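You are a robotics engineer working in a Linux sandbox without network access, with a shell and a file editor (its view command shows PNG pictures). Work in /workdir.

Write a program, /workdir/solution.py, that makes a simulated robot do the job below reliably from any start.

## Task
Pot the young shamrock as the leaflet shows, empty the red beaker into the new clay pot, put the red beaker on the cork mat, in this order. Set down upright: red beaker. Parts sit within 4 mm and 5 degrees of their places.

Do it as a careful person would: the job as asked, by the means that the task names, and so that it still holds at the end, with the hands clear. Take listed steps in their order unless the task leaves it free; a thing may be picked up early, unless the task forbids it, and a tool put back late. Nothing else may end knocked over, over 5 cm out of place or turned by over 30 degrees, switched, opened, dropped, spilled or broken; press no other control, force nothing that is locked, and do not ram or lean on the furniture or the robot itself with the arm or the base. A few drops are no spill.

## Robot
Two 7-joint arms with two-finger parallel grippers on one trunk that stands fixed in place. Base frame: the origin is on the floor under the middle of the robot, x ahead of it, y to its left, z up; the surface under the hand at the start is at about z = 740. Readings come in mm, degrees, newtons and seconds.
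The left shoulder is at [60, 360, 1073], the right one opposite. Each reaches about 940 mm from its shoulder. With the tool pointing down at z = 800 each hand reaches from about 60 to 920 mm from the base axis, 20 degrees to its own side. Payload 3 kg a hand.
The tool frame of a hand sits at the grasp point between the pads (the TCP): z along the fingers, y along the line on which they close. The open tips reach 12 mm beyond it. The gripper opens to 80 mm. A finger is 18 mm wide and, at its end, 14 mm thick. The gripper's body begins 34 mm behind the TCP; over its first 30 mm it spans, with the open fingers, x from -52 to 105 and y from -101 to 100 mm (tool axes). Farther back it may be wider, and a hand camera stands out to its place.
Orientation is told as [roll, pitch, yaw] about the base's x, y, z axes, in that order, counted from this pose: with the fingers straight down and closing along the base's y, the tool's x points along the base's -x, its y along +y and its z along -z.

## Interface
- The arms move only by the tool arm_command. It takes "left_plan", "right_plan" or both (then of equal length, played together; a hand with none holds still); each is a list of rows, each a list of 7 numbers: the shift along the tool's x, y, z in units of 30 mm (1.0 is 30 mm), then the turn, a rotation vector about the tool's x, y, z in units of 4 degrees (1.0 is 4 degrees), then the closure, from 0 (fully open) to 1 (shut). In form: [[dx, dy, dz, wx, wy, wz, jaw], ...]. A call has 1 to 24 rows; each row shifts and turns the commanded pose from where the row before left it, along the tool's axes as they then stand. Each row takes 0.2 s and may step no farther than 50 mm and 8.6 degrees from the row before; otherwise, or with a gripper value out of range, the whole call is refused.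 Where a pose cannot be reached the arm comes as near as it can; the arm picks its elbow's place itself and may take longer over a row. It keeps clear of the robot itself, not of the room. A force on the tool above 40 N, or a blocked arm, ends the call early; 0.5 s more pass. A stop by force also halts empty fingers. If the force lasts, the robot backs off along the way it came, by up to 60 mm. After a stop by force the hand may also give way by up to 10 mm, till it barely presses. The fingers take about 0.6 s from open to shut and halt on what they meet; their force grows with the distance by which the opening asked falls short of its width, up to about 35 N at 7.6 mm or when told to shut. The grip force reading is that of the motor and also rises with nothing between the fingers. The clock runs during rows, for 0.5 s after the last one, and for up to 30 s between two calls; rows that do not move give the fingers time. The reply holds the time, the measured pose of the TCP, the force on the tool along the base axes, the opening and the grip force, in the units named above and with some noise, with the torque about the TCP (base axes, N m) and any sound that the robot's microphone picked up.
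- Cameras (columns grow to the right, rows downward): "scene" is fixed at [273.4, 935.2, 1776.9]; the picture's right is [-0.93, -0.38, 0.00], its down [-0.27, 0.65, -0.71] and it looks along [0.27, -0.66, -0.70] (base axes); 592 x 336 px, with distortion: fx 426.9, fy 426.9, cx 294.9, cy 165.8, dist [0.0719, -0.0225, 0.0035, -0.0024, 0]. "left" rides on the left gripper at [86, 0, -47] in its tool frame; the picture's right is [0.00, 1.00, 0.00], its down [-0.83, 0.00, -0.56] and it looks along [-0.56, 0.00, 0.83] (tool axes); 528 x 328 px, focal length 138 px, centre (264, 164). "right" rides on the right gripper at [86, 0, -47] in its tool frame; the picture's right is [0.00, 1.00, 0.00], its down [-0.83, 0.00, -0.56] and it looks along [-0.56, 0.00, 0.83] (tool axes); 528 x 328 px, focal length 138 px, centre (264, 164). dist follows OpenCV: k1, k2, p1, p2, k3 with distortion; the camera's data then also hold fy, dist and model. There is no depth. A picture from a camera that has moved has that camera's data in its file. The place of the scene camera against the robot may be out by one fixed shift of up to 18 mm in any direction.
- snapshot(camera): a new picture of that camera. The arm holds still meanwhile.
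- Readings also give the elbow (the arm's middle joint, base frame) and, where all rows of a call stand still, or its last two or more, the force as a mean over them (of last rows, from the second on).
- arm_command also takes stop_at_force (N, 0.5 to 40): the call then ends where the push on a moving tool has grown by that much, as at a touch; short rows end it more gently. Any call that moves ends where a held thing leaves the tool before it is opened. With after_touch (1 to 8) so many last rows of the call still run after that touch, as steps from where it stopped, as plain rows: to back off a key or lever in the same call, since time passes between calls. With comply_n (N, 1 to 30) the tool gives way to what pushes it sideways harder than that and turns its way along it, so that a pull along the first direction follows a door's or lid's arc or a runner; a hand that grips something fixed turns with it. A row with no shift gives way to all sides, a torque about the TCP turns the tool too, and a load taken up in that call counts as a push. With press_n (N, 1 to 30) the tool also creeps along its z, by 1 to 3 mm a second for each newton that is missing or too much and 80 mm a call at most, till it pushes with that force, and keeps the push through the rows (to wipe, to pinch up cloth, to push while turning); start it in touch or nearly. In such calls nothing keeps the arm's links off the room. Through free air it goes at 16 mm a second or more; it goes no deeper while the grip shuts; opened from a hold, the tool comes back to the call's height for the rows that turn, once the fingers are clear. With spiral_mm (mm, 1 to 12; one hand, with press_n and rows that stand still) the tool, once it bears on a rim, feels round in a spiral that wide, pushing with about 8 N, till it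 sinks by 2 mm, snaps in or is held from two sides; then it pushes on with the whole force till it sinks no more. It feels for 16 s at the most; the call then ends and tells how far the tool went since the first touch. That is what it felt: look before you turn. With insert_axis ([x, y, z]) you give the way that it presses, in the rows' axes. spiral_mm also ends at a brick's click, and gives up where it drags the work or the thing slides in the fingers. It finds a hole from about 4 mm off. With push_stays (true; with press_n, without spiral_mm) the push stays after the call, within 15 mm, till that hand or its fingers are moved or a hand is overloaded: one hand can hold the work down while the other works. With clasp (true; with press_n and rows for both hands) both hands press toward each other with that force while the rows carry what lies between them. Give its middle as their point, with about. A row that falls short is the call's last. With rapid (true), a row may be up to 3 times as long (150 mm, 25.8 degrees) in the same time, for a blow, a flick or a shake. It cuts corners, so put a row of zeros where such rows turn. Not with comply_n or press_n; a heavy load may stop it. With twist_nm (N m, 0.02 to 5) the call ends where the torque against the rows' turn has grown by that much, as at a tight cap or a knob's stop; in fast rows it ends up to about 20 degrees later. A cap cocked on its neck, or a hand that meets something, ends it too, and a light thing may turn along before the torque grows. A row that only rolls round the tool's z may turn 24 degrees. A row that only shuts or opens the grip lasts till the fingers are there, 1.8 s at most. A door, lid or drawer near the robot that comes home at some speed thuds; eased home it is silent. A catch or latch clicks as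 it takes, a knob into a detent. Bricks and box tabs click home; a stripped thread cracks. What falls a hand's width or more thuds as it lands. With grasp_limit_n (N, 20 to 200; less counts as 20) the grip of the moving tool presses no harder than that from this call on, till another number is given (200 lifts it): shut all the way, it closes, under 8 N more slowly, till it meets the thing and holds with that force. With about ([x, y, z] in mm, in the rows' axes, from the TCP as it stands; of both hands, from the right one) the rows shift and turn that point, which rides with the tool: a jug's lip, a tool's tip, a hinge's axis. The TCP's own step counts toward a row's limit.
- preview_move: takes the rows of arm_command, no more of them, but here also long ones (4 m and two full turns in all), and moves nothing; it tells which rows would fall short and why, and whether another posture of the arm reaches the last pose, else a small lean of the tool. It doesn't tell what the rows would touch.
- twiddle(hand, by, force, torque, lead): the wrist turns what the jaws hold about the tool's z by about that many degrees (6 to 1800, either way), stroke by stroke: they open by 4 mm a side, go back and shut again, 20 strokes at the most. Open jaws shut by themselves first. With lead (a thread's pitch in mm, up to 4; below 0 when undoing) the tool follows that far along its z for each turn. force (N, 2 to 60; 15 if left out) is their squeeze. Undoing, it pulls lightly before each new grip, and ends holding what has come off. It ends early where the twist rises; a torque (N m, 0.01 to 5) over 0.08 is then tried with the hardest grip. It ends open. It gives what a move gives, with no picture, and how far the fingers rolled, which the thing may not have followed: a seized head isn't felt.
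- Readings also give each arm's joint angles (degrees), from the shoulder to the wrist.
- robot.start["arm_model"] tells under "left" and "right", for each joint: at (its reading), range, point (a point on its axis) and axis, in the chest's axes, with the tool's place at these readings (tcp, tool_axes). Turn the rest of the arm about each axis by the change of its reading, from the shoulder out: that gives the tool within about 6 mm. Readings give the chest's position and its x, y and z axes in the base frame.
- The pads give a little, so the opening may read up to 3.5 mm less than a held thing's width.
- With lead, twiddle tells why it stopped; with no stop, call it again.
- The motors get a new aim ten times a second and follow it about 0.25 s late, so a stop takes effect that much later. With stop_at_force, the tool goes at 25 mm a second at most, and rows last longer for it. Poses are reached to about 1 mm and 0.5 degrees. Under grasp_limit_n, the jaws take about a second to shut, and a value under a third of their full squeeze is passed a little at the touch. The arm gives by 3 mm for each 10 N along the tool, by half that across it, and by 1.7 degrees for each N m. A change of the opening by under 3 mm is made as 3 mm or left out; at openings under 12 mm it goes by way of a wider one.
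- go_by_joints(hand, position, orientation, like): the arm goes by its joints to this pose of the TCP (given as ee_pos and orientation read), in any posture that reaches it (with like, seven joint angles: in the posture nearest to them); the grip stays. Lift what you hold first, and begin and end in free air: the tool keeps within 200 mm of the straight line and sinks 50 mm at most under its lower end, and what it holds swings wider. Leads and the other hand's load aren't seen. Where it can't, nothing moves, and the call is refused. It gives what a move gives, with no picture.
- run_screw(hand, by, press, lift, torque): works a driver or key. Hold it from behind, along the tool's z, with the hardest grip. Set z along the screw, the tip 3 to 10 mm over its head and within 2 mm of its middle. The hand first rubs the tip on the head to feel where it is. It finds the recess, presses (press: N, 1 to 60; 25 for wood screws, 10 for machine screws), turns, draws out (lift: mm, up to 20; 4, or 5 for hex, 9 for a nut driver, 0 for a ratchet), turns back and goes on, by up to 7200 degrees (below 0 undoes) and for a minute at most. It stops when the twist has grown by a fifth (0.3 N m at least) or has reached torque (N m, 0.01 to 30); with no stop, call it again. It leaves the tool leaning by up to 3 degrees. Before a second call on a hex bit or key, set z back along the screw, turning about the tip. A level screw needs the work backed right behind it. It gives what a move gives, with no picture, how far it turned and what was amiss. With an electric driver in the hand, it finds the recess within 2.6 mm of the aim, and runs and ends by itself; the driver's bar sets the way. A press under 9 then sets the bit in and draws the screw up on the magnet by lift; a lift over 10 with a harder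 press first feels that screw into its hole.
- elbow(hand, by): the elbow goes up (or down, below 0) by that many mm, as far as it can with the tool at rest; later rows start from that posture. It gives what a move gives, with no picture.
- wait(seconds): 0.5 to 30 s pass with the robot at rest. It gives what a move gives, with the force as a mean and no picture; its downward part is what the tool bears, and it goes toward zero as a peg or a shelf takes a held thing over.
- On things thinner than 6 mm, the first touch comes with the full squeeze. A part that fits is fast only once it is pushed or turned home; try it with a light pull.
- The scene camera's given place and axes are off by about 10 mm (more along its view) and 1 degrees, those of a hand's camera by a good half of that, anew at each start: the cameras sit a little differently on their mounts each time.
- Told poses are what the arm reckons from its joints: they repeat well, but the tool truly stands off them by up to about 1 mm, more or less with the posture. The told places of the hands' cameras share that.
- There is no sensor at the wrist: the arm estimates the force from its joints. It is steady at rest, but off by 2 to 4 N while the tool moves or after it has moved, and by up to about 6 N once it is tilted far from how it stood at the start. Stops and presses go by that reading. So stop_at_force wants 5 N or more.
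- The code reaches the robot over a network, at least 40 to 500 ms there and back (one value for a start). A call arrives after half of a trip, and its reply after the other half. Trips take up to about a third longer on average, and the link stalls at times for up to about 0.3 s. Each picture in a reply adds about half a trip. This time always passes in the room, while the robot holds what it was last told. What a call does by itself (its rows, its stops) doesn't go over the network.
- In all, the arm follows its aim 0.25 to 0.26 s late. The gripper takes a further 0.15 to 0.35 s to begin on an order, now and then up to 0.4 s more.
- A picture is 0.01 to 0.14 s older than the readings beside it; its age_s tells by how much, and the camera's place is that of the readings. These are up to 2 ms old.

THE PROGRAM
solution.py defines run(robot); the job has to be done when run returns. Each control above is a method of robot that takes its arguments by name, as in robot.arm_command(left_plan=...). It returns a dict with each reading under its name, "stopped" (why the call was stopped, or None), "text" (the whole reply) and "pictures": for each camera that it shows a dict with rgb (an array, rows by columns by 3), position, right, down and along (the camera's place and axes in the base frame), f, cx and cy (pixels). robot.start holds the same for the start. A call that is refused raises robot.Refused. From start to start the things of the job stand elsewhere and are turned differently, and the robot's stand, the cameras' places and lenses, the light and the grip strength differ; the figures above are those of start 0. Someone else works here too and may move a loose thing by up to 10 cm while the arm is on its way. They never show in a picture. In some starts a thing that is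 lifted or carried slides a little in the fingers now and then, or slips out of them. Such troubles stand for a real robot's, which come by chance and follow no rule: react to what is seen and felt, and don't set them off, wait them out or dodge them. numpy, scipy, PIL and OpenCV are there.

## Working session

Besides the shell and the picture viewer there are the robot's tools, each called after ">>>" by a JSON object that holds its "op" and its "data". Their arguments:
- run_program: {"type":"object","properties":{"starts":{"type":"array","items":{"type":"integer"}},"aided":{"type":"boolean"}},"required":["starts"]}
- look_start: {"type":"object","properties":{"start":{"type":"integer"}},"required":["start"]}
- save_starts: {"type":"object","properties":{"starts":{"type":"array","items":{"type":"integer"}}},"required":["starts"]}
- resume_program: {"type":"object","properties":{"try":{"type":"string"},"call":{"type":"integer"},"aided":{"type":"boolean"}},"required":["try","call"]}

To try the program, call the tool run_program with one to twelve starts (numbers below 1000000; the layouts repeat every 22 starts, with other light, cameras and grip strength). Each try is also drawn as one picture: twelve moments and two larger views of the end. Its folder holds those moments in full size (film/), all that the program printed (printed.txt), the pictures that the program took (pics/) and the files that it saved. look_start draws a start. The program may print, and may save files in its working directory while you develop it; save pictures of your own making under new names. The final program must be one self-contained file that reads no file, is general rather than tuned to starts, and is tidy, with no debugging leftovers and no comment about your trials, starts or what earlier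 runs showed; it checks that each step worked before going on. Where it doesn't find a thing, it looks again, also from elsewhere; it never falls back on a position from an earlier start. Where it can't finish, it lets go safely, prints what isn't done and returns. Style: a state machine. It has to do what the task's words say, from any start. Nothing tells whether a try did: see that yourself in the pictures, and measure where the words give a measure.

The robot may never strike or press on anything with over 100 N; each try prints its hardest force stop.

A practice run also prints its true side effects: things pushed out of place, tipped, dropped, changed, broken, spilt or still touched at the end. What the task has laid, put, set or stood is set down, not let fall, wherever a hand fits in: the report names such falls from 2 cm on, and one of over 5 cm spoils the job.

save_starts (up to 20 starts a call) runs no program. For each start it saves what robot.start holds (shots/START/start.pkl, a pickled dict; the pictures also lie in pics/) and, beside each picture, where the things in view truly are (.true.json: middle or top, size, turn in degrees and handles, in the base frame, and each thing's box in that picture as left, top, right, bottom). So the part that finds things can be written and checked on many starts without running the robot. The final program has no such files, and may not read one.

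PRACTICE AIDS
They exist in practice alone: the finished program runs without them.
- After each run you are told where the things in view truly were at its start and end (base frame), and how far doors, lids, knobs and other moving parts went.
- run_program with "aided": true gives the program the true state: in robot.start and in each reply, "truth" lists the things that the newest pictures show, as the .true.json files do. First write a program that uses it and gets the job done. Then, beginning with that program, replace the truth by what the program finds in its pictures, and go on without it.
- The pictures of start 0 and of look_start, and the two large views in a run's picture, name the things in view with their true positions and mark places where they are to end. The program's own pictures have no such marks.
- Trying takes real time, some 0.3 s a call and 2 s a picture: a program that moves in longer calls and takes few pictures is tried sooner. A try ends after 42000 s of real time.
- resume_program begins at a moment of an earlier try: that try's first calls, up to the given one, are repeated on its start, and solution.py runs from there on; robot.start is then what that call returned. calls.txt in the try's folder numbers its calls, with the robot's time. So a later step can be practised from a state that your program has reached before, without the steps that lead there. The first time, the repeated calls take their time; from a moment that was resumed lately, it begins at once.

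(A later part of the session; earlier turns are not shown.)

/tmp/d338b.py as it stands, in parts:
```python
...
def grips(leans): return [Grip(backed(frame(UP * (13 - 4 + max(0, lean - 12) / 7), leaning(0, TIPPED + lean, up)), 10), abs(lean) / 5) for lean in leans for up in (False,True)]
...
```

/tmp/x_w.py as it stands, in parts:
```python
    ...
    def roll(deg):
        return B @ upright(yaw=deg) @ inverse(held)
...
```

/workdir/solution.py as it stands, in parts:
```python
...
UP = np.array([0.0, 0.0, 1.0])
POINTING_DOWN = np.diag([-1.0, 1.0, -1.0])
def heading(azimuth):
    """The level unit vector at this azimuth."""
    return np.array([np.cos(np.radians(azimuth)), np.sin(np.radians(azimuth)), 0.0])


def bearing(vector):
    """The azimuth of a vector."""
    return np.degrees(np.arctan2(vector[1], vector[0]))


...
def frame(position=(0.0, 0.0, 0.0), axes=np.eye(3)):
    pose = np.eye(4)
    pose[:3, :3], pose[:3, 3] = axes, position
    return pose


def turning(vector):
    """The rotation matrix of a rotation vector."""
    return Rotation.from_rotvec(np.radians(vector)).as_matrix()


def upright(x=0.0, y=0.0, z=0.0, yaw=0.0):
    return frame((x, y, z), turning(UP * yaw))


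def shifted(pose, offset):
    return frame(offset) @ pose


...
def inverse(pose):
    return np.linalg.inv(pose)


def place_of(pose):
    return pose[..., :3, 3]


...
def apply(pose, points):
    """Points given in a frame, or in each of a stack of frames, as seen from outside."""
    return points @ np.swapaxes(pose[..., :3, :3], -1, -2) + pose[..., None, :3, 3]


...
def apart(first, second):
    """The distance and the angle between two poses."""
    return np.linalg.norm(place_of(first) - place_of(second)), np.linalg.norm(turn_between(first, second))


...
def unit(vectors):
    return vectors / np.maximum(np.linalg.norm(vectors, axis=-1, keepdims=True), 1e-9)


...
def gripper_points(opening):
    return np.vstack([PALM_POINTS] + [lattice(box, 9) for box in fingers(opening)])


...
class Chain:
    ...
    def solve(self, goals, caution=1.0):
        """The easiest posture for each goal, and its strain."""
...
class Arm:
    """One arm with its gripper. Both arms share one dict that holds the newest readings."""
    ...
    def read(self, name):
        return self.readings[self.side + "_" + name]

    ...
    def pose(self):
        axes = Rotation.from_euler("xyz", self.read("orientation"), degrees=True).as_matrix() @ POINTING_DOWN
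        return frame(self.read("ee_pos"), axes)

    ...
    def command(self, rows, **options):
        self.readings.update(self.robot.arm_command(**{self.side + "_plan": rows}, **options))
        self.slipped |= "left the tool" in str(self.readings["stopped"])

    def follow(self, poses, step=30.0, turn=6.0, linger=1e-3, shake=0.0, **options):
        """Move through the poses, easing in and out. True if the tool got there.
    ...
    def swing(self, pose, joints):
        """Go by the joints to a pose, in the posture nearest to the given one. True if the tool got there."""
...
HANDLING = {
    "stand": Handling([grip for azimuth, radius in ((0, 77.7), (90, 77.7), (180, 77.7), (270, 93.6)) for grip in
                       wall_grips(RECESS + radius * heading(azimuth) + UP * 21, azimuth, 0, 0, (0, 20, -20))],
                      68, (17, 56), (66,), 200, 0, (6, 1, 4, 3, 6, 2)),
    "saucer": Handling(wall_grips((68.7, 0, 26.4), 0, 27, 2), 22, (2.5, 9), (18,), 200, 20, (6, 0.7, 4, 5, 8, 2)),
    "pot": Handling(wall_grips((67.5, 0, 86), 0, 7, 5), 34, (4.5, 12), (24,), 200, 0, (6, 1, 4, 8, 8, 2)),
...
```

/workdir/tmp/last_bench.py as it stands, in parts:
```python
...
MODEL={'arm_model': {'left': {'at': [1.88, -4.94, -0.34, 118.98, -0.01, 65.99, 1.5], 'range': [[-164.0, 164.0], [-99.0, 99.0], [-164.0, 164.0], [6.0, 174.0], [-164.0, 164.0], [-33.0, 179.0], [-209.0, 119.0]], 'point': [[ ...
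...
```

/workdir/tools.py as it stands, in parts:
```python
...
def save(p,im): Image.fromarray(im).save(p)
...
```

```bash
cd /workdir && sed -n 479,482p solution.py; grep -n "class Camera" -A14 solution.py; grep -n "def gripper_points" -A8 solution.py; cat > /tmp/x_k.py <<'E'


def run(robot):
    from PIL import Image, ImageDraw
    R = dict(robot.start)
    R.setdefault('arm_model', MODEL); R.setdefault('chest position', [0, 0, 1072.9]); R.setdefault('chest axes', np.eye(3).tolist())
    R.update(robot.wait(seconds=.5))
    arm = Arm(robot, SIDE, R); other = Arm(robot, 'left' if SIDE == 'right' else 'right', R)
    arm.closure = 1.0
    CAM = np.eye(4); CAM[:3, 0] = (0, 1, 0); CAM[:3, 2] = unit(np.array([-.56, 0, .83])); CAM[:3, 1] = np.cross(CAM[:3, 2], CAM[:3, 0]); CAM[:3, 3] = (86, 0, -47)
    held = inverse(HANDLING['beaker'].grips[0].tool)
    tiles = []
    def snap(tag):
        p = robot.snapshot(camera=other.side)["pictures"][other.side]
        q = place_of(arm.pose @ held) - p['position']
        u = p['cx'] + p['f'] * (q @ p['right']) / (q @ p['along']); v = p['cy'] + p['f'] * (q @ p['down']) / (q @ p['along'])
        im = Image.fromarray(p['rgb']).crop((int(u - 50), int(v - 50), int(u + 50), int(v + 50))).resize((300, 300), Image.BICUBIC)
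        im = Image.fromarray((255 * (np.array(im) / 255) ** .45).astype(np.uint8))
        ImageDraw.Draw(im).text((3, 3), tag, fill=(0, 0, 255)); tiles.append(im)
        W = Image.new('RGB', (5 * 300, 300 * ((len(tiles) + 4) // 5)))
        for k, t in enumerate(tiles): W.paste(t, (k % 5 * 300, k // 5 * 300))
        W.save('peek.png')
    print('pose', arm.pose.round(2))
    for a in PRE: eval(a)
    print(arm.follow([shifted(arm.pose, UP * 300)], step=10), arm.pose.round(2))
    home = arm.pose
    B = home @ held
    axis = B[:3, 2]; mouth = place_of(B) + 140 * axis
    rng = np.random.default_rng(0); C = []
    for k in range(1500):
        eye = mouth + axis * rng.uniform(70, 130)
        z = unit(-axis + rng.normal(size=3) * .35); x = unit(np.cross(rng.normal(size=3), z))
        T = frame(eye, np.transpose([x, np.cross(z, x), z])) @ inverse(CAM)
        P = np.vstack([apply(T, gripper_points(80)), apply(T, np.array([[0, 0, -d] for d in range(100, 330, 20)]))])
        L = apply(inverse(B), P); gap = np.hypot(np.hypot(L[:, 0], L[:, 1]), np.maximum(0, np.maximum(L[:, 2] - 140, -L[:, 2]))).min()
        Q = np.vstack([apply(home, gripper_points(55)), apply(home, np.array([[0, 0, -d] for d in range(100, 330, 20)]))])
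        if z @ -axis > .8 and P[:, 2].min() > 985 and gap > 50 and np.linalg.norm(P[::3, None] - Q[None, ::3], axis=2).min() > 60: C.append(T)
    J, s = other.chain.solve(np.array(C)); print(len(C), np.isfinite(s).sum())
    for k in np.argsort(s)[:8]:
        if np.isfinite(s[k]) and other.swing(shifted(C[k], axis * 0), J[k]): print('there', C[k].round(2)); break
    down = bearing(-UP @ B[:3, :3])
    lip = apply(B, np.array([29 * heading(down) + UP * 140]))[0]
    level = unit(np.cross(UP, B[:3, 2]))
    def tip(deg):
        return frame(lip, turning(level * deg)) @ frame(-lip) @ home
    def shake(vec, n=8, **o):
        vec = np.array(vec, float) / 30
        arm.command([[*(vec * (-1) ** k), 0, 0, 0, 1] for k in range(n)], **o); arm.follow([home])
    def rows(r, **o):
        arm.command([[*(np.array(x[:3]) / 30), *(np.array(list(x[3:]) or [0, 0, 0]) / 4), 1] for x in r], **o); arm.follow([home])
    snap('start')
    for a in ACTS:
        eval(a); snap(a)
E
cat > xk.sh <<'E'
#!/bin/bash
cat src/*.py > solution.py; python3 -c "import lib0;print('MODEL=%r'%lib0.MODEL)" >> solution.py; echo "SIDE='$1'; ACTS=$2; PRE=${3:-[]}" >> solution.py; cat /tmp/x_k.py >> solution.py
E
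chmod +x xk.sh; ./xk.sh right '["robot.wait(seconds=3)","shake((-9,0,0))","shake((-18,0,0))","shake((-30,0,0))","shake((-45,0,0))","shake((0,0,-20))","shake((0,20,0))","shake((-80,0,0),rapid=True)","arm.follow([tip(20),home],turn=2)"]'; python3 -m py_compile solution.py; python3 - <<'E'
import importlib.util
sp=importlib.util.spec_from_file_location('S','/workdir/tmp/clean_187.py'); S=importlib.util.module_from_spec(sp); sp.loader.exec_module(S)
print(S.inverse(S.HANDLING['beaker'].grips[0].tool).round(2))
E
```

```text
NUDGED = (3.0, 3.0, 0.0, 0.0, 0.0, 1.0)
TUMBLED = (20.0, 20.0, 20.0, 20.0, 20.0, 0.0)
MOUNTED = (4.0, 4.0, 8.0, 0.6, 0.6, 0.6)

507:class Camera:
508-    """What has been learnt about a hand camera: its true seat on the mount, and the colour it gives the table."""
509-
510-    def __init__(self):
511-        self.mount, self.white = np.eye(4), None
512-
513-
514-class View:
515-    """One picture of a hand camera."""
516-
517-    def __init__(self, picture, camera, tool, opening, load=None):
518-        self.rgb, self.camera, self.tool, self.opening = picture["rgb"].astype(np.float32), camera, tool, opening
519-        self.load = load or World()
520-        self.told = frame(apply(tool, LENS[None])[0], np.column_stack([picture[k] for k in ("right", "down", "along")]))
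521-        self.focal, self.centre = picture["f"], np.array([picture["cx"], picture["cy"]]) - 0.5
210:def gripper_points(opening):
211-    return np.vstack([PALM_POINTS] + [lattice(box, 9) for box in fingers(opening)])
212-
213-
214-class World(dict):
215-    """The poses of the things, by name."""
216-
217-    def without(self, *names):
218-        return World({name: pose for name, pose in self.items() if name not in names})
[[ 1.00e-02  0.00e+00  1.00e+00 -7.00e+01]
 [-0.00e+00 -1.00e+00 -0.00e+00 -0.00e+00]
 [ 1.00e+00  0.00e+00 -1.00e-02  2.61e+00]
 [ 0.00e+00  0.00e+00  0.00e+00  1.00e+00]]
```

>>> {"op": "resume_program", "data": {"try": "179_start1064", "call": 336}}

```text
refused: call: 1 to 318 in that try
```

```bash
cd /workdir && tail -45 runs/179_start1064/calls.txt | tr '\n' ';'; echo; cat runs/179_start1064/pics/336_right.json; echo; cat runs/179_start1064/pics/342_right.json | head -c 600
```

```text
274 594.5 s arm_command;275 594.7 s snapshot;276 598.1 s arm_command;277 598.4 s snapshot;278 601.7 s arm_command;279 602.0 s snapshot;280 605.4 s arm_command;281 605.6 s snapshot;282 609.0 s arm_command;283 609.3 s snapshot;284 612.6 s arm_command;285 612.9 s snapshot;286 616.3 s arm_command;287 616.5 s snapshot;288 619.9 s arm_command;289 620.2 s snapshot;290 623.5 s arm_command;291 623.8 s snapshot;292 627.2 s arm_command;293 627.5 s snapshot;294 629.4 s wait;295 635.0 s arm_command;296 640.6 s arm_command;297 646.2 s arm_command;298 646.5 s snapshot;299 651.6 s arm_command;300 656.4 s arm_command;301 656.7 s snapshot;302 658.1 s arm_command;303 661.2 s arm_command;304 662.6 s arm_command;305 664.0 s arm_command;306 665.3 s arm_command;307 666.7 s arm_command;308 668.1 s arm_command;309 670.3 s arm_command;310 673.4 s arm_command;311 675.6 s go_by_joints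;312 676.8 s arm_command;313 678.6 s arm_command;314 678.9 s snapshot;315 682.6 s arm_command;316 682.9 s snapshot;317 684.7 s arm_command;318 688.1 s go_by_joints;
{"position": [589.7, -90.2, 893.9], "right": [0.2761, 0.8393, 0.4683], "down": [-0.6535, -0.1934, 0.7318], "along": [0.7049, -0.5081, 0.495], "f": 138.4, "cx": 264.0, "cy": 164.0, "age_s": 0.039}
{"position": [517.2, -23.0, 1058.0], "right": [-0.9828, -0.1844, 0.002], "down": [-0.105, 0.5504, -0.8283], "along": [0.1517, -0.8143, -0.5604], "f": 138.4, "cx": 264.0, "cy": 164.0, "age_s": 0.045}
```

>>> {"op": "resume_program", "data": {"try": "179_start1064", "call": 294}}

```text
start 1064: the program ran to its end; ended at 679 s after 35 calls; force stops 0; side effects: rp beaker tipped; rp beaker is still touched; picture: runs/189_start1064/film.png
truly, at the start (base frame, mm): wooden pot stand middle [644.0, -73.0, 750.0], turned -92.0 degrees; yellow name label middle [609.0, -264.0, 769.0], turned -98.0 degrees; glazed saucer middle [855.0, 298.0, 753.0], turned -52.0 degrees; new clay pot middle [633.0, 181.0, 783.0], turned 176.0 degrees; drainage disc middle [805.0, 76.0, 746.0], turned 131.0 degrees; coir disc middle [857.0, -25.0, 747.0], turned -115.0 degrees; young shamrock middle [901.0, -130.0, 763.0], turned -116.0 degrees; red beaker middle [705.0, -257.0, 810.0], turned -72.0 degrees; cork mat top [732.0, -480.0, 745.0], turned -73.0 degrees; little label block middle [609.0, -264.0, 750.0], turned -98.0 degrees; cork mat middle [732.0, -480.0, 743.0], turned -73.0 degrees
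truly, at the end (base frame, mm): wooden pot stand middle [644.0, -73.0, 750.0], turned -92.0 degrees; yellow name label middle [556.0, -70.0, 769.0], turned -92.0 degrees; glazed saucer middle [659.0, -74.0, 759.0], turned -110.0 degrees; new clay pot middle [659.0, -74.0, 795.0], turned -170.0 degrees; young shamrock middle [659.0, -74.0, 807.0], turned -58.0 degrees; red beaker middle [622.0, -159.0, 1262.0], turned 121.0 degrees; cork mat top [732.0, -480.0, 745.0], turned -73.0 degrees; fifth young leaf tuft middle [648.0, -99.0, 878.0], turned to -0.6 degrees (shut -45.0, open 60.0); fourth young leaf tuft middle [632.0, -72.0, 880.0], turned to -0.3 degrees (shut -45.0, open 60.0); third young leaf tuft middle [652.0, -49.0, 882.0], turned to 0.4 degrees (shut -45.0, open 60.0); first young leaf tuft middle [680.0, -93.0, 874.0], turned to -0.6 degrees (shut -45.0, open 60.0); second young leaf tuft middle [681.0, -59.0, 878.0], turned to -0.6 degrees (shut -45.0, open 60.0)
truly, parts that move: fourth young leaf tuft turns from -45 (shut) to 60 (open) degrees: 0 at the start, -28.1 to 0 on the way, -0.3 at the end; fifth young leaf tuft turns from -45 (shut) to 60 (open) degrees: 0 at the start, -28.5 to 0 on the way, -0.6 at the end; third young leaf tuft turns from -45 (shut) to 60 (open) degrees: 0 at the start, 0 to 0.7 on the way, 0.4 at the end; first young leaf tuft turns from -45 (shut) to 60 (open) degrees: 0 at the start, -20 to 0 on the way, -0.6 at the end; second young leaf tuft turns from -45 (shut) to 60 (open) degrees: 0 at the start, -17.8 to 0.1 on the way, -0.6 at the end
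pose [[ 1.400e-01  2.700e-01  9.500e-01  6.224e+02]
 [ 4.500e-01  8.400e-01 -3.100e-01 -1.442e+02]
 [-8.800e-01  4.700e-01 -0.000e+00  9.683e+02]
 [ 0.000e+00  0.000e+00  0.000e+00  1.000e+00]]
True [[ 1.4000e-01  2.8000e-01  9.5000e-01  6.2260e+02]
 [ 4.5000e-01  8.4000e-01 -3.1000e-01 -1.4430e+02]
 [-8.8000e-01  4.7000e-01 -0.0000e+00  1.2681e+03]
 [ 0.0000e+00  0.0000e+00  0.0000e+00  1.0000e+00]]
8 6
```

View /workdir/runs/189_start1064/peek.png

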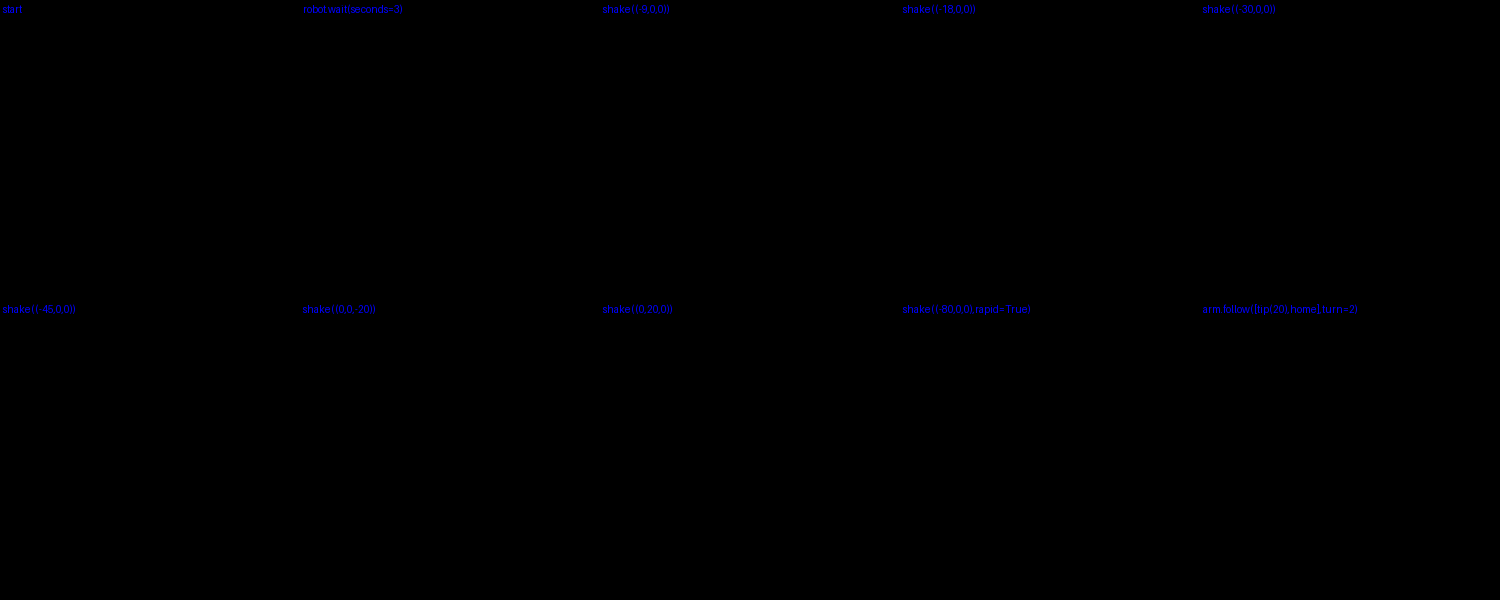

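```bash
cd /workdir && cat runs/189_start1064/calls.txt | tail -36 | tr '\n' ';'
```

```text
288 619.9 s arm_command;289 620.2 s snapshot;290 623.5 s arm_command;291 623.8 s snapshot;292 627.2 s arm_command;293 627.5 s snapshot;294 629.4 s wait;295 630.7 s wait;296 634.9 s arm_command;297 639.1 s arm_command;298 642.7 s snapshot;299 646.7 s wait;300 647.0 s snapshot;301 649.5 s arm_command;302 650.7 s arm_command;303 651.0 s snapshot;304 653.6 s arm_command;305 654.8 s arm_command;306 655.0 s snapshot;307 657.7 s arm_command;308 658.9 s arm_command;309 659.1 s snapshot;310 660.5 s arm_command;311 661.9 s arm_command;312 662.2 s snapshot;313 664.7 s arm_command;314 665.9 s arm_command;315 666.2 s snapshot;316 668.8 s arm_command;317 669.9 s arm_command;318 670.2 s snapshot;319 671.4 s arm_command;320 672.8 s arm_command;321 673.1 s snapshot;322 678.4 s arm_command;323 678.7 s snapshot;
```

```bash
cd /workdir && python3 - <<'E'
s=open('/tmp/x_k.py').read()
s=s.replace("range(1500)","range(6000)").replace("rng.uniform(70, 130)","rng.uniform(80, 170)").replace("z @ -axis > .8","z @ -axis > .75").replace("> 985","> 960")
s=s.replace("""    for k in np.argsort(s)[:8]:
        if np.isfinite(s[k]) and other.swing(shifted(C[k], axis * 0), J[k]): print('there', C[k].round(2)); break
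""","""    for k in np.argsort(s)[:25]:
        if not np.isfinite(s[k]): continue
        try:
            R.update(robot.go_by_joints(hand=other.side, position=place_of(C[k]).tolist(), orientation=Rotation.from_matrix(C[k][:3, :3] @ POINTING_DOWN).as_euler("xyz", degrees=True).tolist()))
            print('there', place_of(C[k]).round(), C[k][:3, 2].round(2)); break
        except robot.Refused as e: print(place_of(C[k]).round(), C[k][:3, 2].round(2), str(e)[:130])
    else: return
""")
s=s.replace("    print('pose', arm.pose.round(2))\n","").replace("print(arm.follow([shifted(arm.pose, UP * 300)], step=10), arm.pose.round(2))","print(arm.follow([shifted(arm.pose, UP * 330)], step=10))")
s=s.replace("], **o); arm.follow([home])","], **o); print(a, R['stopped']); arm.follow([home])")
open('/tmp/x_k.py','w').write(s)
E
./xk.sh right '["robot.wait(seconds=3)","shake((-9,0,0))","shake((-18,0,0))","shake((-30,0,0))","shake((-45,0,0))","shake((0,0,-20))","shake((0,20,0))","shake((-80,0,0),rapid=True)","arm.follow([tip(20),home],turn=2)"]'; python3 -m py_compile solution.py
```

```text
(no output)
```

>>> {"op": "resume_program", "data": {"try": "179_start1064", "call": 294}}

```text
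start 1064: the program ran to its end; ended at 682 s after 30 calls; force stops 0; side effects: rp beaker tipped; rp beaker is still touched; picture: runs/190_start1064/film.png
truly, at the start (base frame, mm): wooden pot stand middle [644.0, -73.0, 750.0], turned -92.0 degrees; yellow name label middle [609.0, -264.0, 769.0], turned -98.0 degrees; glazed saucer middle [855.0, 298.0, 753.0], turned -52.0 degrees; new clay pot middle [633.0, 181.0, 783.0], turned 176.0 degrees; drainage disc middle [805.0, 76.0, 746.0], turned 131.0 degrees; coir disc middle [857.0, -25.0, 747.0], turned -115.0 degrees; young shamrock middle [901.0, -130.0, 763.0], turned -116.0 degrees; red beaker middle [705.0, -257.0, 810.0], turned -72.0 degrees; cork mat top [732.0, -480.0, 745.0], turned -73.0 degrees; little label block middle [609.0, -264.0, 750.0], turned -98.0 degrees; cork mat middle [732.0, -480.0, 743.0], turned -73.0 degrees
truly, at the end (base frame, mm): wooden pot stand middle [644.0, -73.0, 750.0], turned -92.0 degrees; yellow name label middle [556.0, -70.0, 769.0], turned -92.0 degrees; glazed saucer middle [659.0, -74.0, 759.0], turned -110.0 degrees; new clay pot middle [659.0, -74.0, 795.0], turned -170.0 degrees; young shamrock middle [659.0, -74.0, 807.0], turned -58.0 degrees; red beaker middle [621.0, -161.0, 1283.0], turned 124.0 degrees; cork mat top [732.0, -480.0, 745.0], turned -73.0 degrees; second young leaf tuft middle [681.0, -59.0, 878.0], turned to -0.6 degrees (shut -45.0, open 60.0); third young leaf tuft middle [652.0, -49.0, 882.0], turned to 0.4 degrees (shut -45.0, open 60.0); first young leaf tuft middle [680.0, -93.0, 874.0], turned to -0.6 degrees (shut -45.0, open 60.0); fifth young leaf tuft middle [648.0, -99.0, 878.0], turned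 to -0.6 degrees (shut -45.0, open 60.0); fourth young leaf tuft middle [632.0, -72.0, 880.0], turned to -0.3 degrees (shut -45.0, open 60.0)
truly, parts that move: fifth young leaf tuft turns from -45 (shut) to 60 (open) degrees: -0.6 at the start, -0.6 to -0.6 on the way, -0.6 at the end; fourth young leaf tuft turns from -45 (shut) to 60 (open) degrees: -0.3 at the start, -0.3 to -0.3 on the way, -0.3 at the end; first young leaf tuft turns from -45 (shut) to 60 (open) degrees: -0.6 at the start, -0.6 to -0.6 on the way, -0.6 at the end; third young leaf tuft turns from -45 (shut) to 60 (open) degrees: 0.4 at the start, 0.4 to 0.4 on the way, 0.4 at the end; second young leaf tuft turns from -45 (shut) to 60 (open) degrees: -0.6 at the start, -0.6 to -0.6 on the way, -0.6 at the end
True
302 119
there [ 714.  -66. 1174.] [ 0.01 -0.94  0.34]
shake((-9,0,0)) None
shake((-18,0,0)) None
shake((-30,0,0)) None
shake((-45,0,0)) None
shake((0,0,-20)) None
shake((0,20,0)) None
shake((-80,0,0),rapid=True) None
```

View /workdir/runs/190_start1064/peek.png

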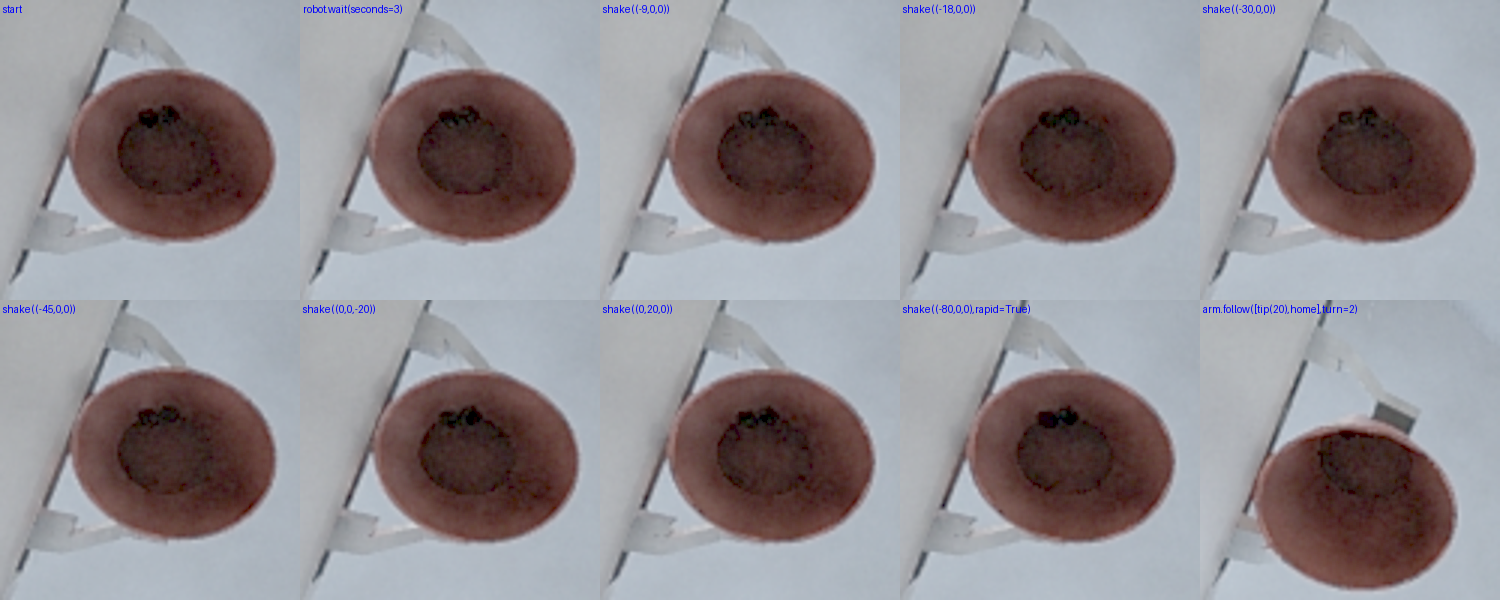

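```bash
cd /workdir && python3 - <<'E'
s=open('/tmp/x_k.py').read()
s=s.replace("UP * 330","UP * 270").replace("> 960","> 925").replace("rng.uniform(80, 170)","rng.uniform(110, 170)")
s=s.replace("print(a, R['stopped']); arm.follow([home])","print(a, R['stopped'], R['text'][:0], 'short' in R['text']); arm.follow([home])")
s=s.replace("        eval(a); snap(a)","        r = eval(a); print(a, r, np.round(apart(arm.pose, home), 1)); snap(a)")
s=s.replace("    def shake(","    def visit(pose, **o):\n        ok = arm.follow([pose], turn=2, step=10); robot.wait(seconds=1); print('reached', np.round(apart(arm.pose, pose), 1)); arm.follow([home], turn=3, step=10); return ok\n    def roll(deg):\n        return B @ upright(yaw=deg) @ inverse(held)\n    def shake(",1)
open('/tmp/x_k.py','w').write(s)
E
./xk.sh right '["shake((-45,0,0))","visit(tip(-30))","visit(roll(25))","visit(roll(-25))","visit(tip(7))","visit(tip(14))","visit(tip(21))","visit(tip(28))","shake((-80,0,0),rapid=True)"]'; python3 -m py_compile solution.py
```

```text
(no output)
```

>>> {"op": "resume_program", "data": {"try": "179_start1064", "call": 294}}

```text
start 1064: the program ran to its end; ended at 713 s after 39 calls; force stops 0; side effects: rp beaker tipped; rp beaker is still touched; picture: runs/191_start1064/film.png
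truly, at the start (base frame, mm): wooden pot stand middle [644.0, -73.0, 750.0], turned -92.0 degrees; yellow name label middle [609.0, -264.0, 769.0], turned -98.0 degrees; glazed saucer middle [855.0, 298.0, 753.0], turned -52.0 degrees; new clay pot middle [633.0, 181.0, 783.0], turned 176.0 degrees; drainage disc middle [805.0, 76.0, 746.0], turned 131.0 degrees; coir disc middle [857.0, -25.0, 747.0], turned -115.0 degrees; young shamrock middle [901.0, -130.0, 763.0], turned -116.0 degrees; red beaker middle [705.0, -257.0, 810.0], turned -72.0 degrees; cork mat top [732.0, -480.0, 745.0], turned -73.0 degrees; little label block middle [609.0, -264.0, 750.0], turned -98.0 degrees; cork mat middle [732.0, -480.0, 743.0], turned -73.0 degrees
truly, at the end (base frame, mm): wooden pot stand middle [644.0, -73.0, 750.0], turned -92.0 degrees; yellow name label middle [556.0, -70.0, 769.0], turned -92.0 degrees; glazed saucer middle [659.0, -74.0, 759.0], turned -110.0 degrees; new clay pot middle [659.0, -74.0, 795.0], turned -170.0 degrees; coir disc middle [660.0, -74.0, 777.0], turned 23.0 degrees; young shamrock middle [659.0, -74.0, 807.0], turned -58.0 degrees; red beaker middle [625.0, -143.0, 1237.0], turned 116.0 degrees; cork mat top [732.0, -480.0, 745.0], turned -73.0 degrees; second young leaf tuft middle [681.0, -59.0, 878.0], turned to -0.6 degrees (shut -45.0, open 60.0); third young leaf tuft middle [652.0, -49.0, 882.0], turned to 0.4 degrees (shut -45.0, open 60.0); fourth young leaf tuft middle [632.0, -72.0, 879.0], turned to 0.7 degrees (shut -45.0, open 60.0)
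truly, parts that move: fifth young leaf tuft turns from -45 (shut) to 60 (open) degrees: -0.6 at the start, -0.6 to 0.5 on the way, 0.5 at the end; fourth young leaf tuft turns from -45 (shut) to 60 (open) degrees: -0.3 at the start, -0.3 to 0.9 on the way, 0.7 at the end; first young leaf tuft turns from -45 (shut) to 60 (open) degrees: -0.6 at the start, -0.6 to -0 on the way, -0 at the end; third young leaf tuft turns from -45 (shut) to 60 (open) degrees: 0.4 at the start, 0.4 to 0.4 on the way, 0.4 at the end; second young leaf tuft turns from -45 (shut) to 60 (open) degrees: -0.6 at the start, -0.6 to -0.6 on the way, -0.6 at the end
True
205 86
there [ 714.  -64. 1112.] [ 0.02 -0.94  0.34]
shake((-45,0,0)) None  False
shake((-45,0,0)) None [1.7 0. ]
reached [0.9 0.2]
visit(tip(-30)) True [1.1 0.4]
reached [ 1.6 18.6]
visit(roll(25)) False [0.5 0.5]
reached [0.5 0.1]
visit(roll(-25)) True [0.8 0.4]
reached [1.  0.3]
visit(tip(7)) True [0.5 0.3]
reached [3.2 2.2]
visit(tip(14)) True [0.9 0.5]
reached [11.7  8.6]
visit(tip(21)) False [0.9 0.2]
reached [15.  13.3]
visit(tip(28)) False [0.5 0.4]
shake((-80,0,0),rapid=True) None  False
shake((-80,0,0),rapid=True) None [1.6 0.2]
```

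View /workdir/runs/191_start1064/peek.png

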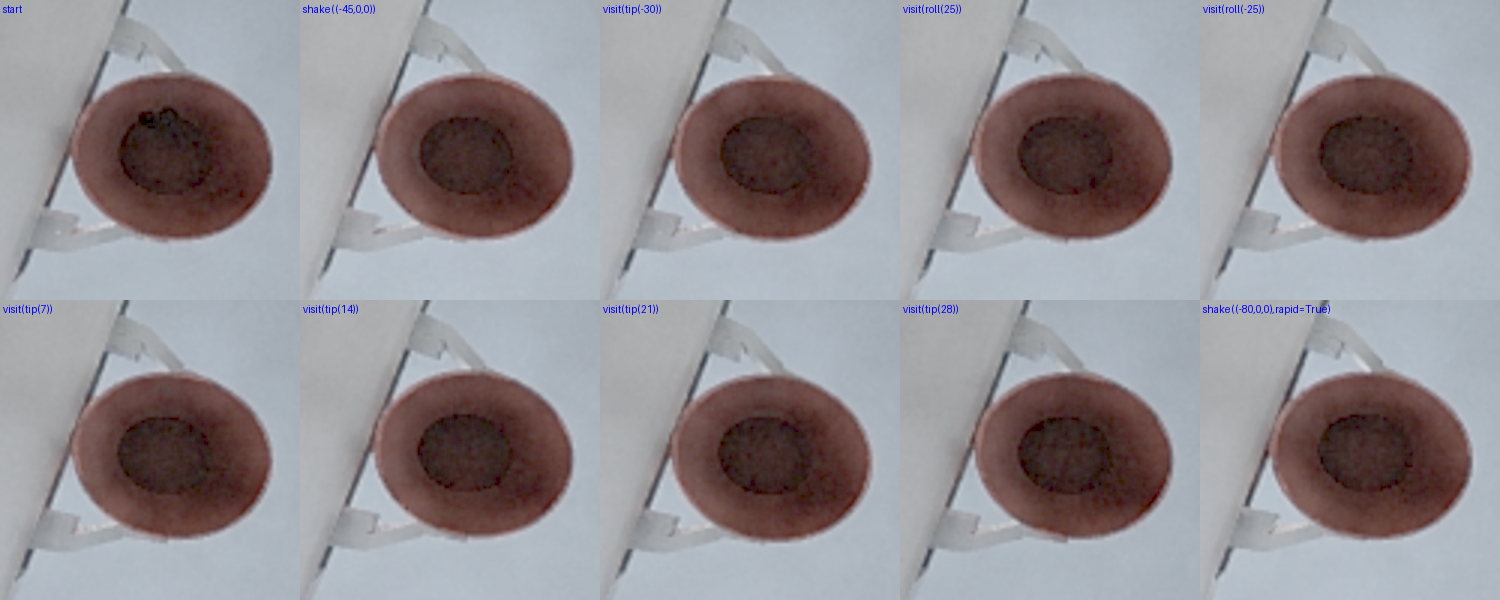

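```bash
cd /workdir && python3 - <<'E'
s=open('/tmp/x_k.py').read()
s=s.replace("    for a in PRE: eval(a)\n","""    def knock(strokes, **o):
        low = arm.pose; axis = (low @ held)[:3, 2]
        way = low[:3, :3].T @ unit(UP - axis) / 30
        t = R['time_s']; arm.command([[*(way * s).tolist(), 0, 0, 0, 1] for s in strokes], **o)
        print('knock', strokes, R['stopped'], round(R['time_s'] - t, 1), np.round(apart(arm.pose, low), 1)); robot.wait(seconds=1)
    for a in PRE: eval(a)
""")
open('/tmp/x_k.py','w').write(s)
E
./xk.sh right '[]' '["knock([48,-48]*3)"]'; python3 -m py_compile solution.py
for r in 157_start1052 174_start1062 179_start1068 179_start1069 185_start1071 187_start1080 174_start1058 185_start1074; do echo $r $(grep wait runs/$r/calls.txt | tail -1) $(ls runs/$r/pics | tail -1); done
```

```text
157_start1052 349 670.8 s wait 449_right.png
174_start1062 403 701.5 s wait 470_right.png
179_start1068 347 737.0 s wait 417_right.png
179_start1069 349 703.7 s wait 416_right.png
185_start1071 597 1328.7 s wait 674_right.png
187_start1080 306 679.1 s wait 372_right.png
174_start1058 290 673.3 s wait 357_right.png
185_start1074 326 620.7 s wait 390_right.png
```

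>>> {"op": "resume_program", "data": {"try": "179_start1064", "call": 294}}

```text
start 1064: the program ran to its end; ended at 656 s after 7 calls; force stops 0; side effects: rp beaker tipped; rp beaker is still touched; picture: runs/192_start1064/film.png
truly, at the start (base frame, mm): wooden pot stand middle [644.0, -73.0, 750.0], turned -92.0 degrees; yellow name label middle [609.0, -264.0, 769.0], turned -98.0 degrees; glazed saucer middle [855.0, 298.0, 753.0], turned -52.0 degrees; new clay pot middle [633.0, 181.0, 783.0], turned 176.0 degrees; drainage disc middle [805.0, 76.0, 746.0], turned 131.0 degrees; coir disc middle [857.0, -25.0, 747.0], turned -115.0 degrees; young shamrock middle [901.0, -130.0, 763.0], turned -116.0 degrees; red beaker middle [705.0, -257.0, 810.0], turned -72.0 degrees; cork mat top [732.0, -480.0, 745.0], turned -73.0 degrees; little label block middle [609.0, -264.0, 750.0], turned -98.0 degrees; cork mat middle [732.0, -480.0, 743.0], turned -73.0 degrees
truly, at the end (base frame, mm): wooden pot stand middle [644.0, -73.0, 750.0], turned -92.0 degrees; yellow name label middle [556.0, -70.0, 769.0], turned -92.0 degrees; glazed saucer middle [659.0, -74.0, 759.0], turned -110.0 degrees; new clay pot middle [659.0, -74.0, 795.0], turned -170.0 degrees; coir disc middle [660.0, -74.0, 777.0], turned 23.0 degrees; young shamrock middle [659.0, -74.0, 807.0], turned -58.0 degrees; red beaker middle [626.0, -144.0, 1238.0], turned 117.0 degrees; cork mat top [732.0, -480.0, 745.0], turned -73.0 degrees; second young leaf tuft middle [681.0, -59.0, 878.0], turned to -0.6 degrees (shut -45.0, open 60.0); third young leaf tuft middle [652.0, -49.0, 882.0], turned to 0.4 degrees (shut -45.0, open 60.0); fourth young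 leaf tuft middle [632.0, -72.0, 880.0], turned to -0.3 degrees (shut -45.0, open 60.0)
truly, parts that move: fifth young leaf tuft turns from -45 (shut) to 60 (open) degrees: -0.6 at the start, -0.6 to -0.6 on the way, -0.6 at the end; fourth young leaf tuft turns from -45 (shut) to 60 (open) degrees: -0.3 at the start, -0.3 to -0.3 on the way, -0.3 at the end; first young leaf tuft turns from -45 (shut) to 60 (open) degrees: -0.6 at the start, -0.6 to -0.6 on the way, -0.6 at the end; third young leaf tuft turns from -45 (shut) to 60 (open) degrees: 0.4 at the start, 0.4 to 0.4 on the way, 0.4 at the end; second young leaf tuft turns from -45 (shut) to 60 (open) degrees: -0.6 at the start, -0.6 to -0.6 on the way, -0.6 at the end
knock [48, -48, 48, -48, 48, -48] None 2.7 [0.8 0. ]
True
206 86
there [ 714.  -64. 1113.] [ 0.02 -0.94  0.34]
```

View /workdir/runs/192_start1064/peek.png

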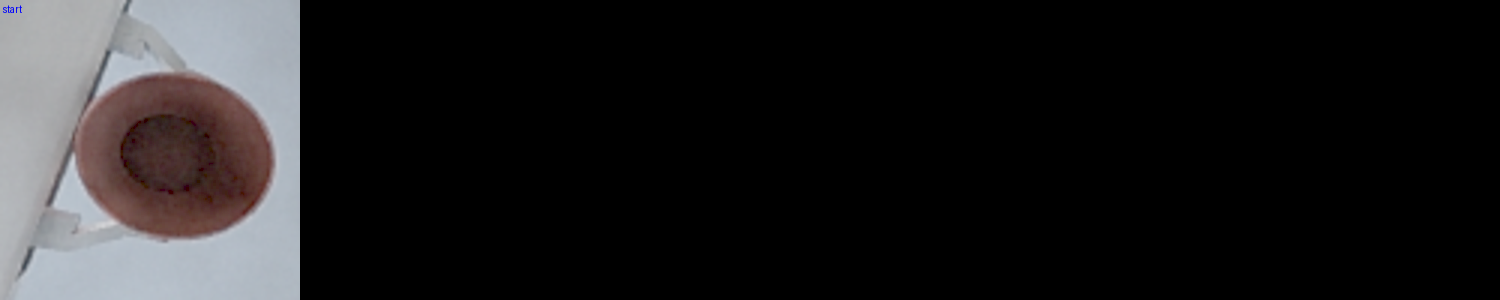

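>>> {"op": "resume_program", "data": {"try": "187_start1080", "call": 306}}

```text
start 1080: the program ran to its end; ended at 693 s after 5 calls; force stops 0; side effects: rp beaker tipped; rp beaker is still touched; picture: runs/193_start1080/film.png
truly, at the start (base frame, mm): wooden pot stand middle [787.0, 32.0, 750.0], turned 7.0 degrees; yellow name label middle [623.0, -75.0, 769.0], turned -109.0 degrees; glazed saucer middle [629.0, 288.0, 753.0], turned 36.0 degrees; new clay pot middle [857.0, 389.0, 783.0], turned 113.0 degrees; drainage disc middle [569.0, 468.0, 746.0], turned 135.0 degrees; coir disc middle [691.0, 504.0, 747.0], turned -70.0 degrees; young shamrock middle [805.0, -151.0, 763.0], turned 12.0 degrees; red beaker middle [783.0, -391.0, 810.0], turned 35.0 degrees; cork mat top [647.0, -246.0, 745.0], turned -43.0 degrees; third young leaf tuft middle [780.0, -150.0, 838.0], turned to 0.0 degrees (shut -45.0, open 60.0); fourth young leaf tuft middle [794.0, -176.0, 836.0], turned to 0.0 degrees (shut -45.0, open 60.0); fifth young leaf tuft middle [825.0, -170.0, 834.0], turned to 0.0 degrees (shut -45.0, open 60.0); second young leaf tuft middle [799.0, -124.0, 834.0], turned to 0.0 degrees (shut -45.0, open 60.0); first young leaf tuft middle [831.0, -138.0, 830.0], turned to 0.0 degrees (shut -45.0, open 60.0); cork mat middle [647.0, -246.0, 743.0], turned -43.0 degrees
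truly, at the end (base frame, mm): wooden pot stand middle [787.0, 32.0, 750.0], turned 7.0 degrees; yellow name label middle [797.0, -54.0, 769.0], turned 6.0 degrees; glazed saucer middle [786.0, 48.0, 759.0], turned 45.0 degrees; new clay pot middle [787.0, 49.0, 795.0], turned 105.0 degrees; drainage disc middle [785.0, 48.0, 765.0], turned 93.0 degrees; coir disc middle [786.0, 48.0, 777.0], turned -109.0 degrees; young shamrock middle [785.0, 48.0, 807.0], turned 23.0 degrees; red beaker middle [796.0, 129.0, 1238.0], turned -94.0 degrees; cork mat top [647.0, -246.0, 745.0], turned -43.0 degrees; second young leaf tuft middle [774.0, 73.0, 878.0], turned to -0.6 degrees (shut -45.0, open 60.0); third young leaf tuft middle [759.0, 45.0, 882.0], turned to 0.1 degrees (shut -45.0, open 60.0); first young leaf tuft middle [808.0, 67.0, 874.0], turned to -0.0 degrees (shut -45.0, open 60.0); fifth young leaf tuft middle [808.0, 34.0, 878.0], turned to 0.0 degrees (shut -45.0, open 60.0); fourth young leaf tuft middle [779.0, 23.0, 880.0], turned to -0.7 degrees (shut -45.0, open 60.0)
truly, parts that move: third young leaf tuft turns from -45 (shut) to 60 (open) degrees: 0 at the start, 0 to 0.1 on the way, 0.1 at the end; fourth young leaf tuft turns from -45 (shut) to 60 (open) degrees: 0 at the start, -11.1 to 0 on the way, -0.7 at the end; fifth young leaf tuft turns from -45 (shut) to 60 (open) degrees: 0 at the start, 0 to 0 on the way, 0 at the end; second young leaf tuft turns from -45 (shut) to 60 (open) degrees: 0 at the start, -21.8 to 0 on the way, -0.6 at the end; first young leaf tuft turns from -45 (shut) to 60 (open) degrees: 0 at the start, 0 to 0 on the way, -0 at the end
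knock [48, -48, 48, -48, 48, -48] None 2.4 [0.5 0.1]
True
58 0
```

>>> {"op": "resume_program", "data": {"try": "174_start1062", "call": 403}}

```text
start 1062: the program ran to its end; ended at 714 s after 5 calls; force stops 0; side effects: rp beaker tipped; rp beaker is still touched; picture: runs/194_start1062/film.png
truly, at the start (base frame, mm): wooden pot stand middle [777.0, -128.0, 750.0], turned 170.0 degrees; yellow name label middle [590.0, -256.0, 769.0], turned -67.0 degrees; glazed saucer middle [579.0, 125.0, 753.0], turned 49.0 degrees; new clay pot middle [823.0, 127.0, 783.0], turned -66.0 degrees; drainage disc middle [587.0, -81.0, 746.0], turned -30.0 degrees; coir disc middle [802.0, 365.0, 747.0], turned -135.0 degrees; young shamrock middle [851.0, -303.0, 763.0], turned -164.0 degrees; red beaker middle [774.0, -474.0, 810.0], turned 117.0 degrees; cork mat top [608.0, -421.0, 745.0], turned -1.0 degrees
truly, at the end (base frame, mm): wooden pot stand middle [776.0, -70.0, 750.0], turned 170.0 degrees; yellow name label middle [790.0, 16.0, 769.0], turned 171.0 degrees; glazed saucer middle [773.0, -86.0, 759.0], turned 40.0 degrees; new clay pot middle [774.0, -85.0, 795.0], turned -73.0 degrees; drainage disc middle [772.0, -86.0, 765.0], turned -52.0 degrees; coir disc middle [773.0, -85.0, 777.0], turned -166.0 degrees; young shamrock middle [773.0, -86.0, 807.0], turned -133.0 degrees; red beaker middle [807.0, -14.0, 1238.0], turned 143.0 degrees; cork mat top [608.0, -421.0, 745.0], turned -1.0 degrees; third young leaf tuft middle [796.0, -73.0, 882.0], turned to 0.1 degrees (shut -45.0, open 60.0); fourth young leaf tuft middle [769.0, -59.0, 879.0], turned to 0.1 degrees (shut -45.0, open 60.0); fifth young leaf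 tuft middle [747.0, -82.0, 878.0], turned to -0.5 degrees (shut -45.0, open 60.0); second young leaf tuft middle [793.0, -104.0, 878.0], turned to -0.6 degrees (shut -45.0, open 60.0); first young leaf tuft middle [760.0, -111.0, 874.0], turned to -0.5 degrees (shut -45.0, open 60.0)
truly, parts that move: fifth young leaf tuft turns from -45 (shut) to 60 (open) degrees: 0 at the start, -32.5 to 0 on the way, -0.5 at the end; fourth young leaf tuft turns from -45 (shut) to 60 (open) degrees: 0 at the start, 0 to 0.3 on the way, 0.1 at the end; first young leaf tuft turns from -45 (shut) to 60 (open) degrees: 0 at the start, -3.7 to 0 on the way, -0.5 at the end; third young leaf tuft turns from -45 (shut) to 60 (open) degrees: 0 at the start, 0 to 0.1 on the way, 0.1 at the end; second young leaf tuft turns from -45 (shut) to 60 (open) degrees: 0 at the start, -17.9 to 0 on the way, -0.6 at the end
knock [48, -48, 48, -48, 48, -48] None 2.5 [0.9 0. ]
True
221 0
```

>>> {"op": "resume_program", "data": {"try": "179_start1068", "call": 347}}

```text
start 1068: the program ran to its end; ended at 768 s after 15 calls; force stops 0; side effects: rp beaker tipped; rp beaker was dropped, not set down; picture: runs/195_start1068/film.png
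truly, at the start (base frame, mm): wooden pot stand middle [731.0, 28.0, 750.0], turned 70.0 degrees; yellow name label middle [681.0, -157.0, 769.0], turned -85.0 degrees; glazed saucer middle [685.0, 309.0, 753.0], turned -176.0 degrees; new clay pot middle [851.0, 290.0, 783.0], turned 89.0 degrees; drainage disc middle [594.0, 445.0, 746.0], turned -104.0 degrees; coir disc middle [731.0, 514.0, 747.0], turned -168.0 degrees; young shamrock middle [795.0, -197.0, 763.0], turned -58.0 degrees; red beaker middle [770.0, -323.0, 810.0], turned 75.0 degrees; cork mat top [619.0, -321.0, 745.0], turned 61.0 degrees; fifth young leaf tuft middle [784.0, -222.0, 834.0], turned to 0.0 degrees (shut -45.0, open 60.0); fourth young leaf tuft middle [768.0, -194.0, 836.0], turned to 0.0 degrees (shut -45.0, open 60.0); third young leaf tuft middle [788.0, -172.0, 838.0], turned to 0.0 degrees (shut -45.0, open 60.0); first young leaf tuft middle [817.0, -216.0, 830.0], turned to 0.0 degrees (shut -45.0, open 60.0); second young leaf tuft middle [818.0, -182.0, 834.0], turned to 0.0 degrees (shut -45.0, open 60.0)
truly, at the end (base frame, mm): wooden pot stand middle [686.0, 27.0, 750.0], turned 57.0 degrees; glazed saucer middle [673.0, 34.0, 759.0], turned 152.0 degrees; new clay pot middle [672.0, 34.0, 795.0], turned 38.0 degrees; young shamrock middle [678.0, 36.0, 807.0], turned -2.0 degrees; red beaker middle [945.0, 225.0, 768.0], turned 24.0 degrees; cork mat top [619.0, -321.0, 745.0], turned 61.0 degrees; fifth young leaf tuft middle [692.0, 13.0, 878.0], turned to -0.1 degrees (shut -45.0, open 60.0); fourth young leaf tuft middle [661.0, 15.0, 880.0], turned to -0.1 degrees (shut -45.0, open 60.0); third young leaf tuft middle [653.0, 44.0, 882.0], turned to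 -0.1 degrees (shut -45.0, open 60.0); first young leaf tuft middle [706.0, 43.0, 874.0], turned to -0.6 degrees (shut -45.0, open 60.0); second young leaf tuft middle [678.0, 63.0, 878.0], turned to -0.2 degrees (shut -45.0, open 60.0); little label block middle [681.0, -156.0, 750.0], turned -85.0 degrees
truly, parts that move: fifth young leaf tuft turns from -45 (shut) to 60 (open) degrees: 0 at the start, -0.1 to 0 on the way, -0.1 at the end; fourth young leaf tuft turns from -45 (shut) to 60 (open) degrees: 0 at the start, -12 to 0 on the way, -0.1 at the end; third young leaf tuft turns from -45 (shut) to 60 (open) degrees: 0 at the start, -0.3 to 0 on the way, -0.1 at the end; first young leaf tuft turns from -45 (shut) to 60 (open) degrees: 0 at the start, -2.3 to 0 on the way, -0.6 at the end; second young leaf tuft turns from -45 (shut) to 60 (open) degrees: 0 at the start, -21.1 to 0 on the way, -0.2 at the end
knock [48, -48, 48, -48, 48, -48] None 2.1 [0.7 0.1]
True
58 51
[ 735.    3. 1124.] [0.7  0.61 0.36] it found no way there; nothing moved
[ 726.  -13. 1106.] [0.74 0.51 0.43] it found no way there; nothing moved
[ 720.   -8. 1099.] [0.69 0.6  0.4 ] it found no way there; nothing moved
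[ 743.    2. 1111.] [0.64 0.58 0.5 ] it found no way there; nothing moved
[7.220e+02 1.000e+00 1.116e+03] [0.62 0.65 0.43] it found no way there; nothing moved
[ 736.    6. 1108.] [0.62 0.67 0.4 ] it found no way there; nothing moved
[ 723.   -7. 1112.] [0.63 0.58 0.51] it found no way there; nothing moved
[ 718.    3. 1132.] [0.61 0.64 0.47] it found no way there; nothing moved
there [ 711.  -20. 1129.] [0.84 0.35 0.42]
```

```bash
cd /workdir && cat > /tmp/pk.py <<'E'
import sys,glob
from PIL import Image, ImageDraw
F=[f for p in sys.argv[1:] for f in sorted(glob.glob('/workdir/runs/%s_*/peek.png'%p))]
W=Image.new('RGB',(300*len(F),300))
for k,f in enumerate(F):
    im=Image.open(f).crop((0,0,300,300)); ImageDraw.Draw(im).text((3,15),f.split('/')[-2],fill=(0,0,255)); W.paste(im,(300*k,0))
W.save('/workdir/tmp/a.png')
E
python3 /tmp/pk.py 193 194 195
```

```text
(no output)
```

View /workdir/tmp/a.png

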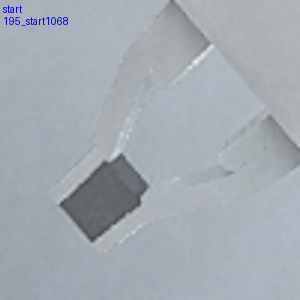

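```bash
cd /workdir && cp tmp/clean_187.py solution.py; tail -18 runs/195_start1068/calls.txt | tr '\n' ';'; ls runs/195_start1068/film runs/195_start1068/pics | tail -30
```

```text
337 719.7 s arm_command;338 720.0 s snapshot;339 724.0 s arm_command;340 724.3 s snapshot;341 727.6 s arm_command;342 727.9 s snapshot;343 731.2 s arm_command;344 731.5 s snapshot;345 734.8 s arm_command;346 735.1 s snapshot;347 737.0 s wait;348 738.3 s wait;349 740.4 s arm_command;350 742.2 s wait;351 746.1 s arm_command;352 750.2 s arm_command;353 767.4 s go_by_joints;354 767.8 s snapshot;runs/195_start1068/film:
00_0s.png
01_28s.png
02_69s.png
03_112s.png
04_155s.png
05_196s.png
06_246s.png
07_312s.png
08_390s.png
09_490s.png
10_636s.png
11_768s.png

runs/195_start1068/pics:
406_left.json
406_left.png
```

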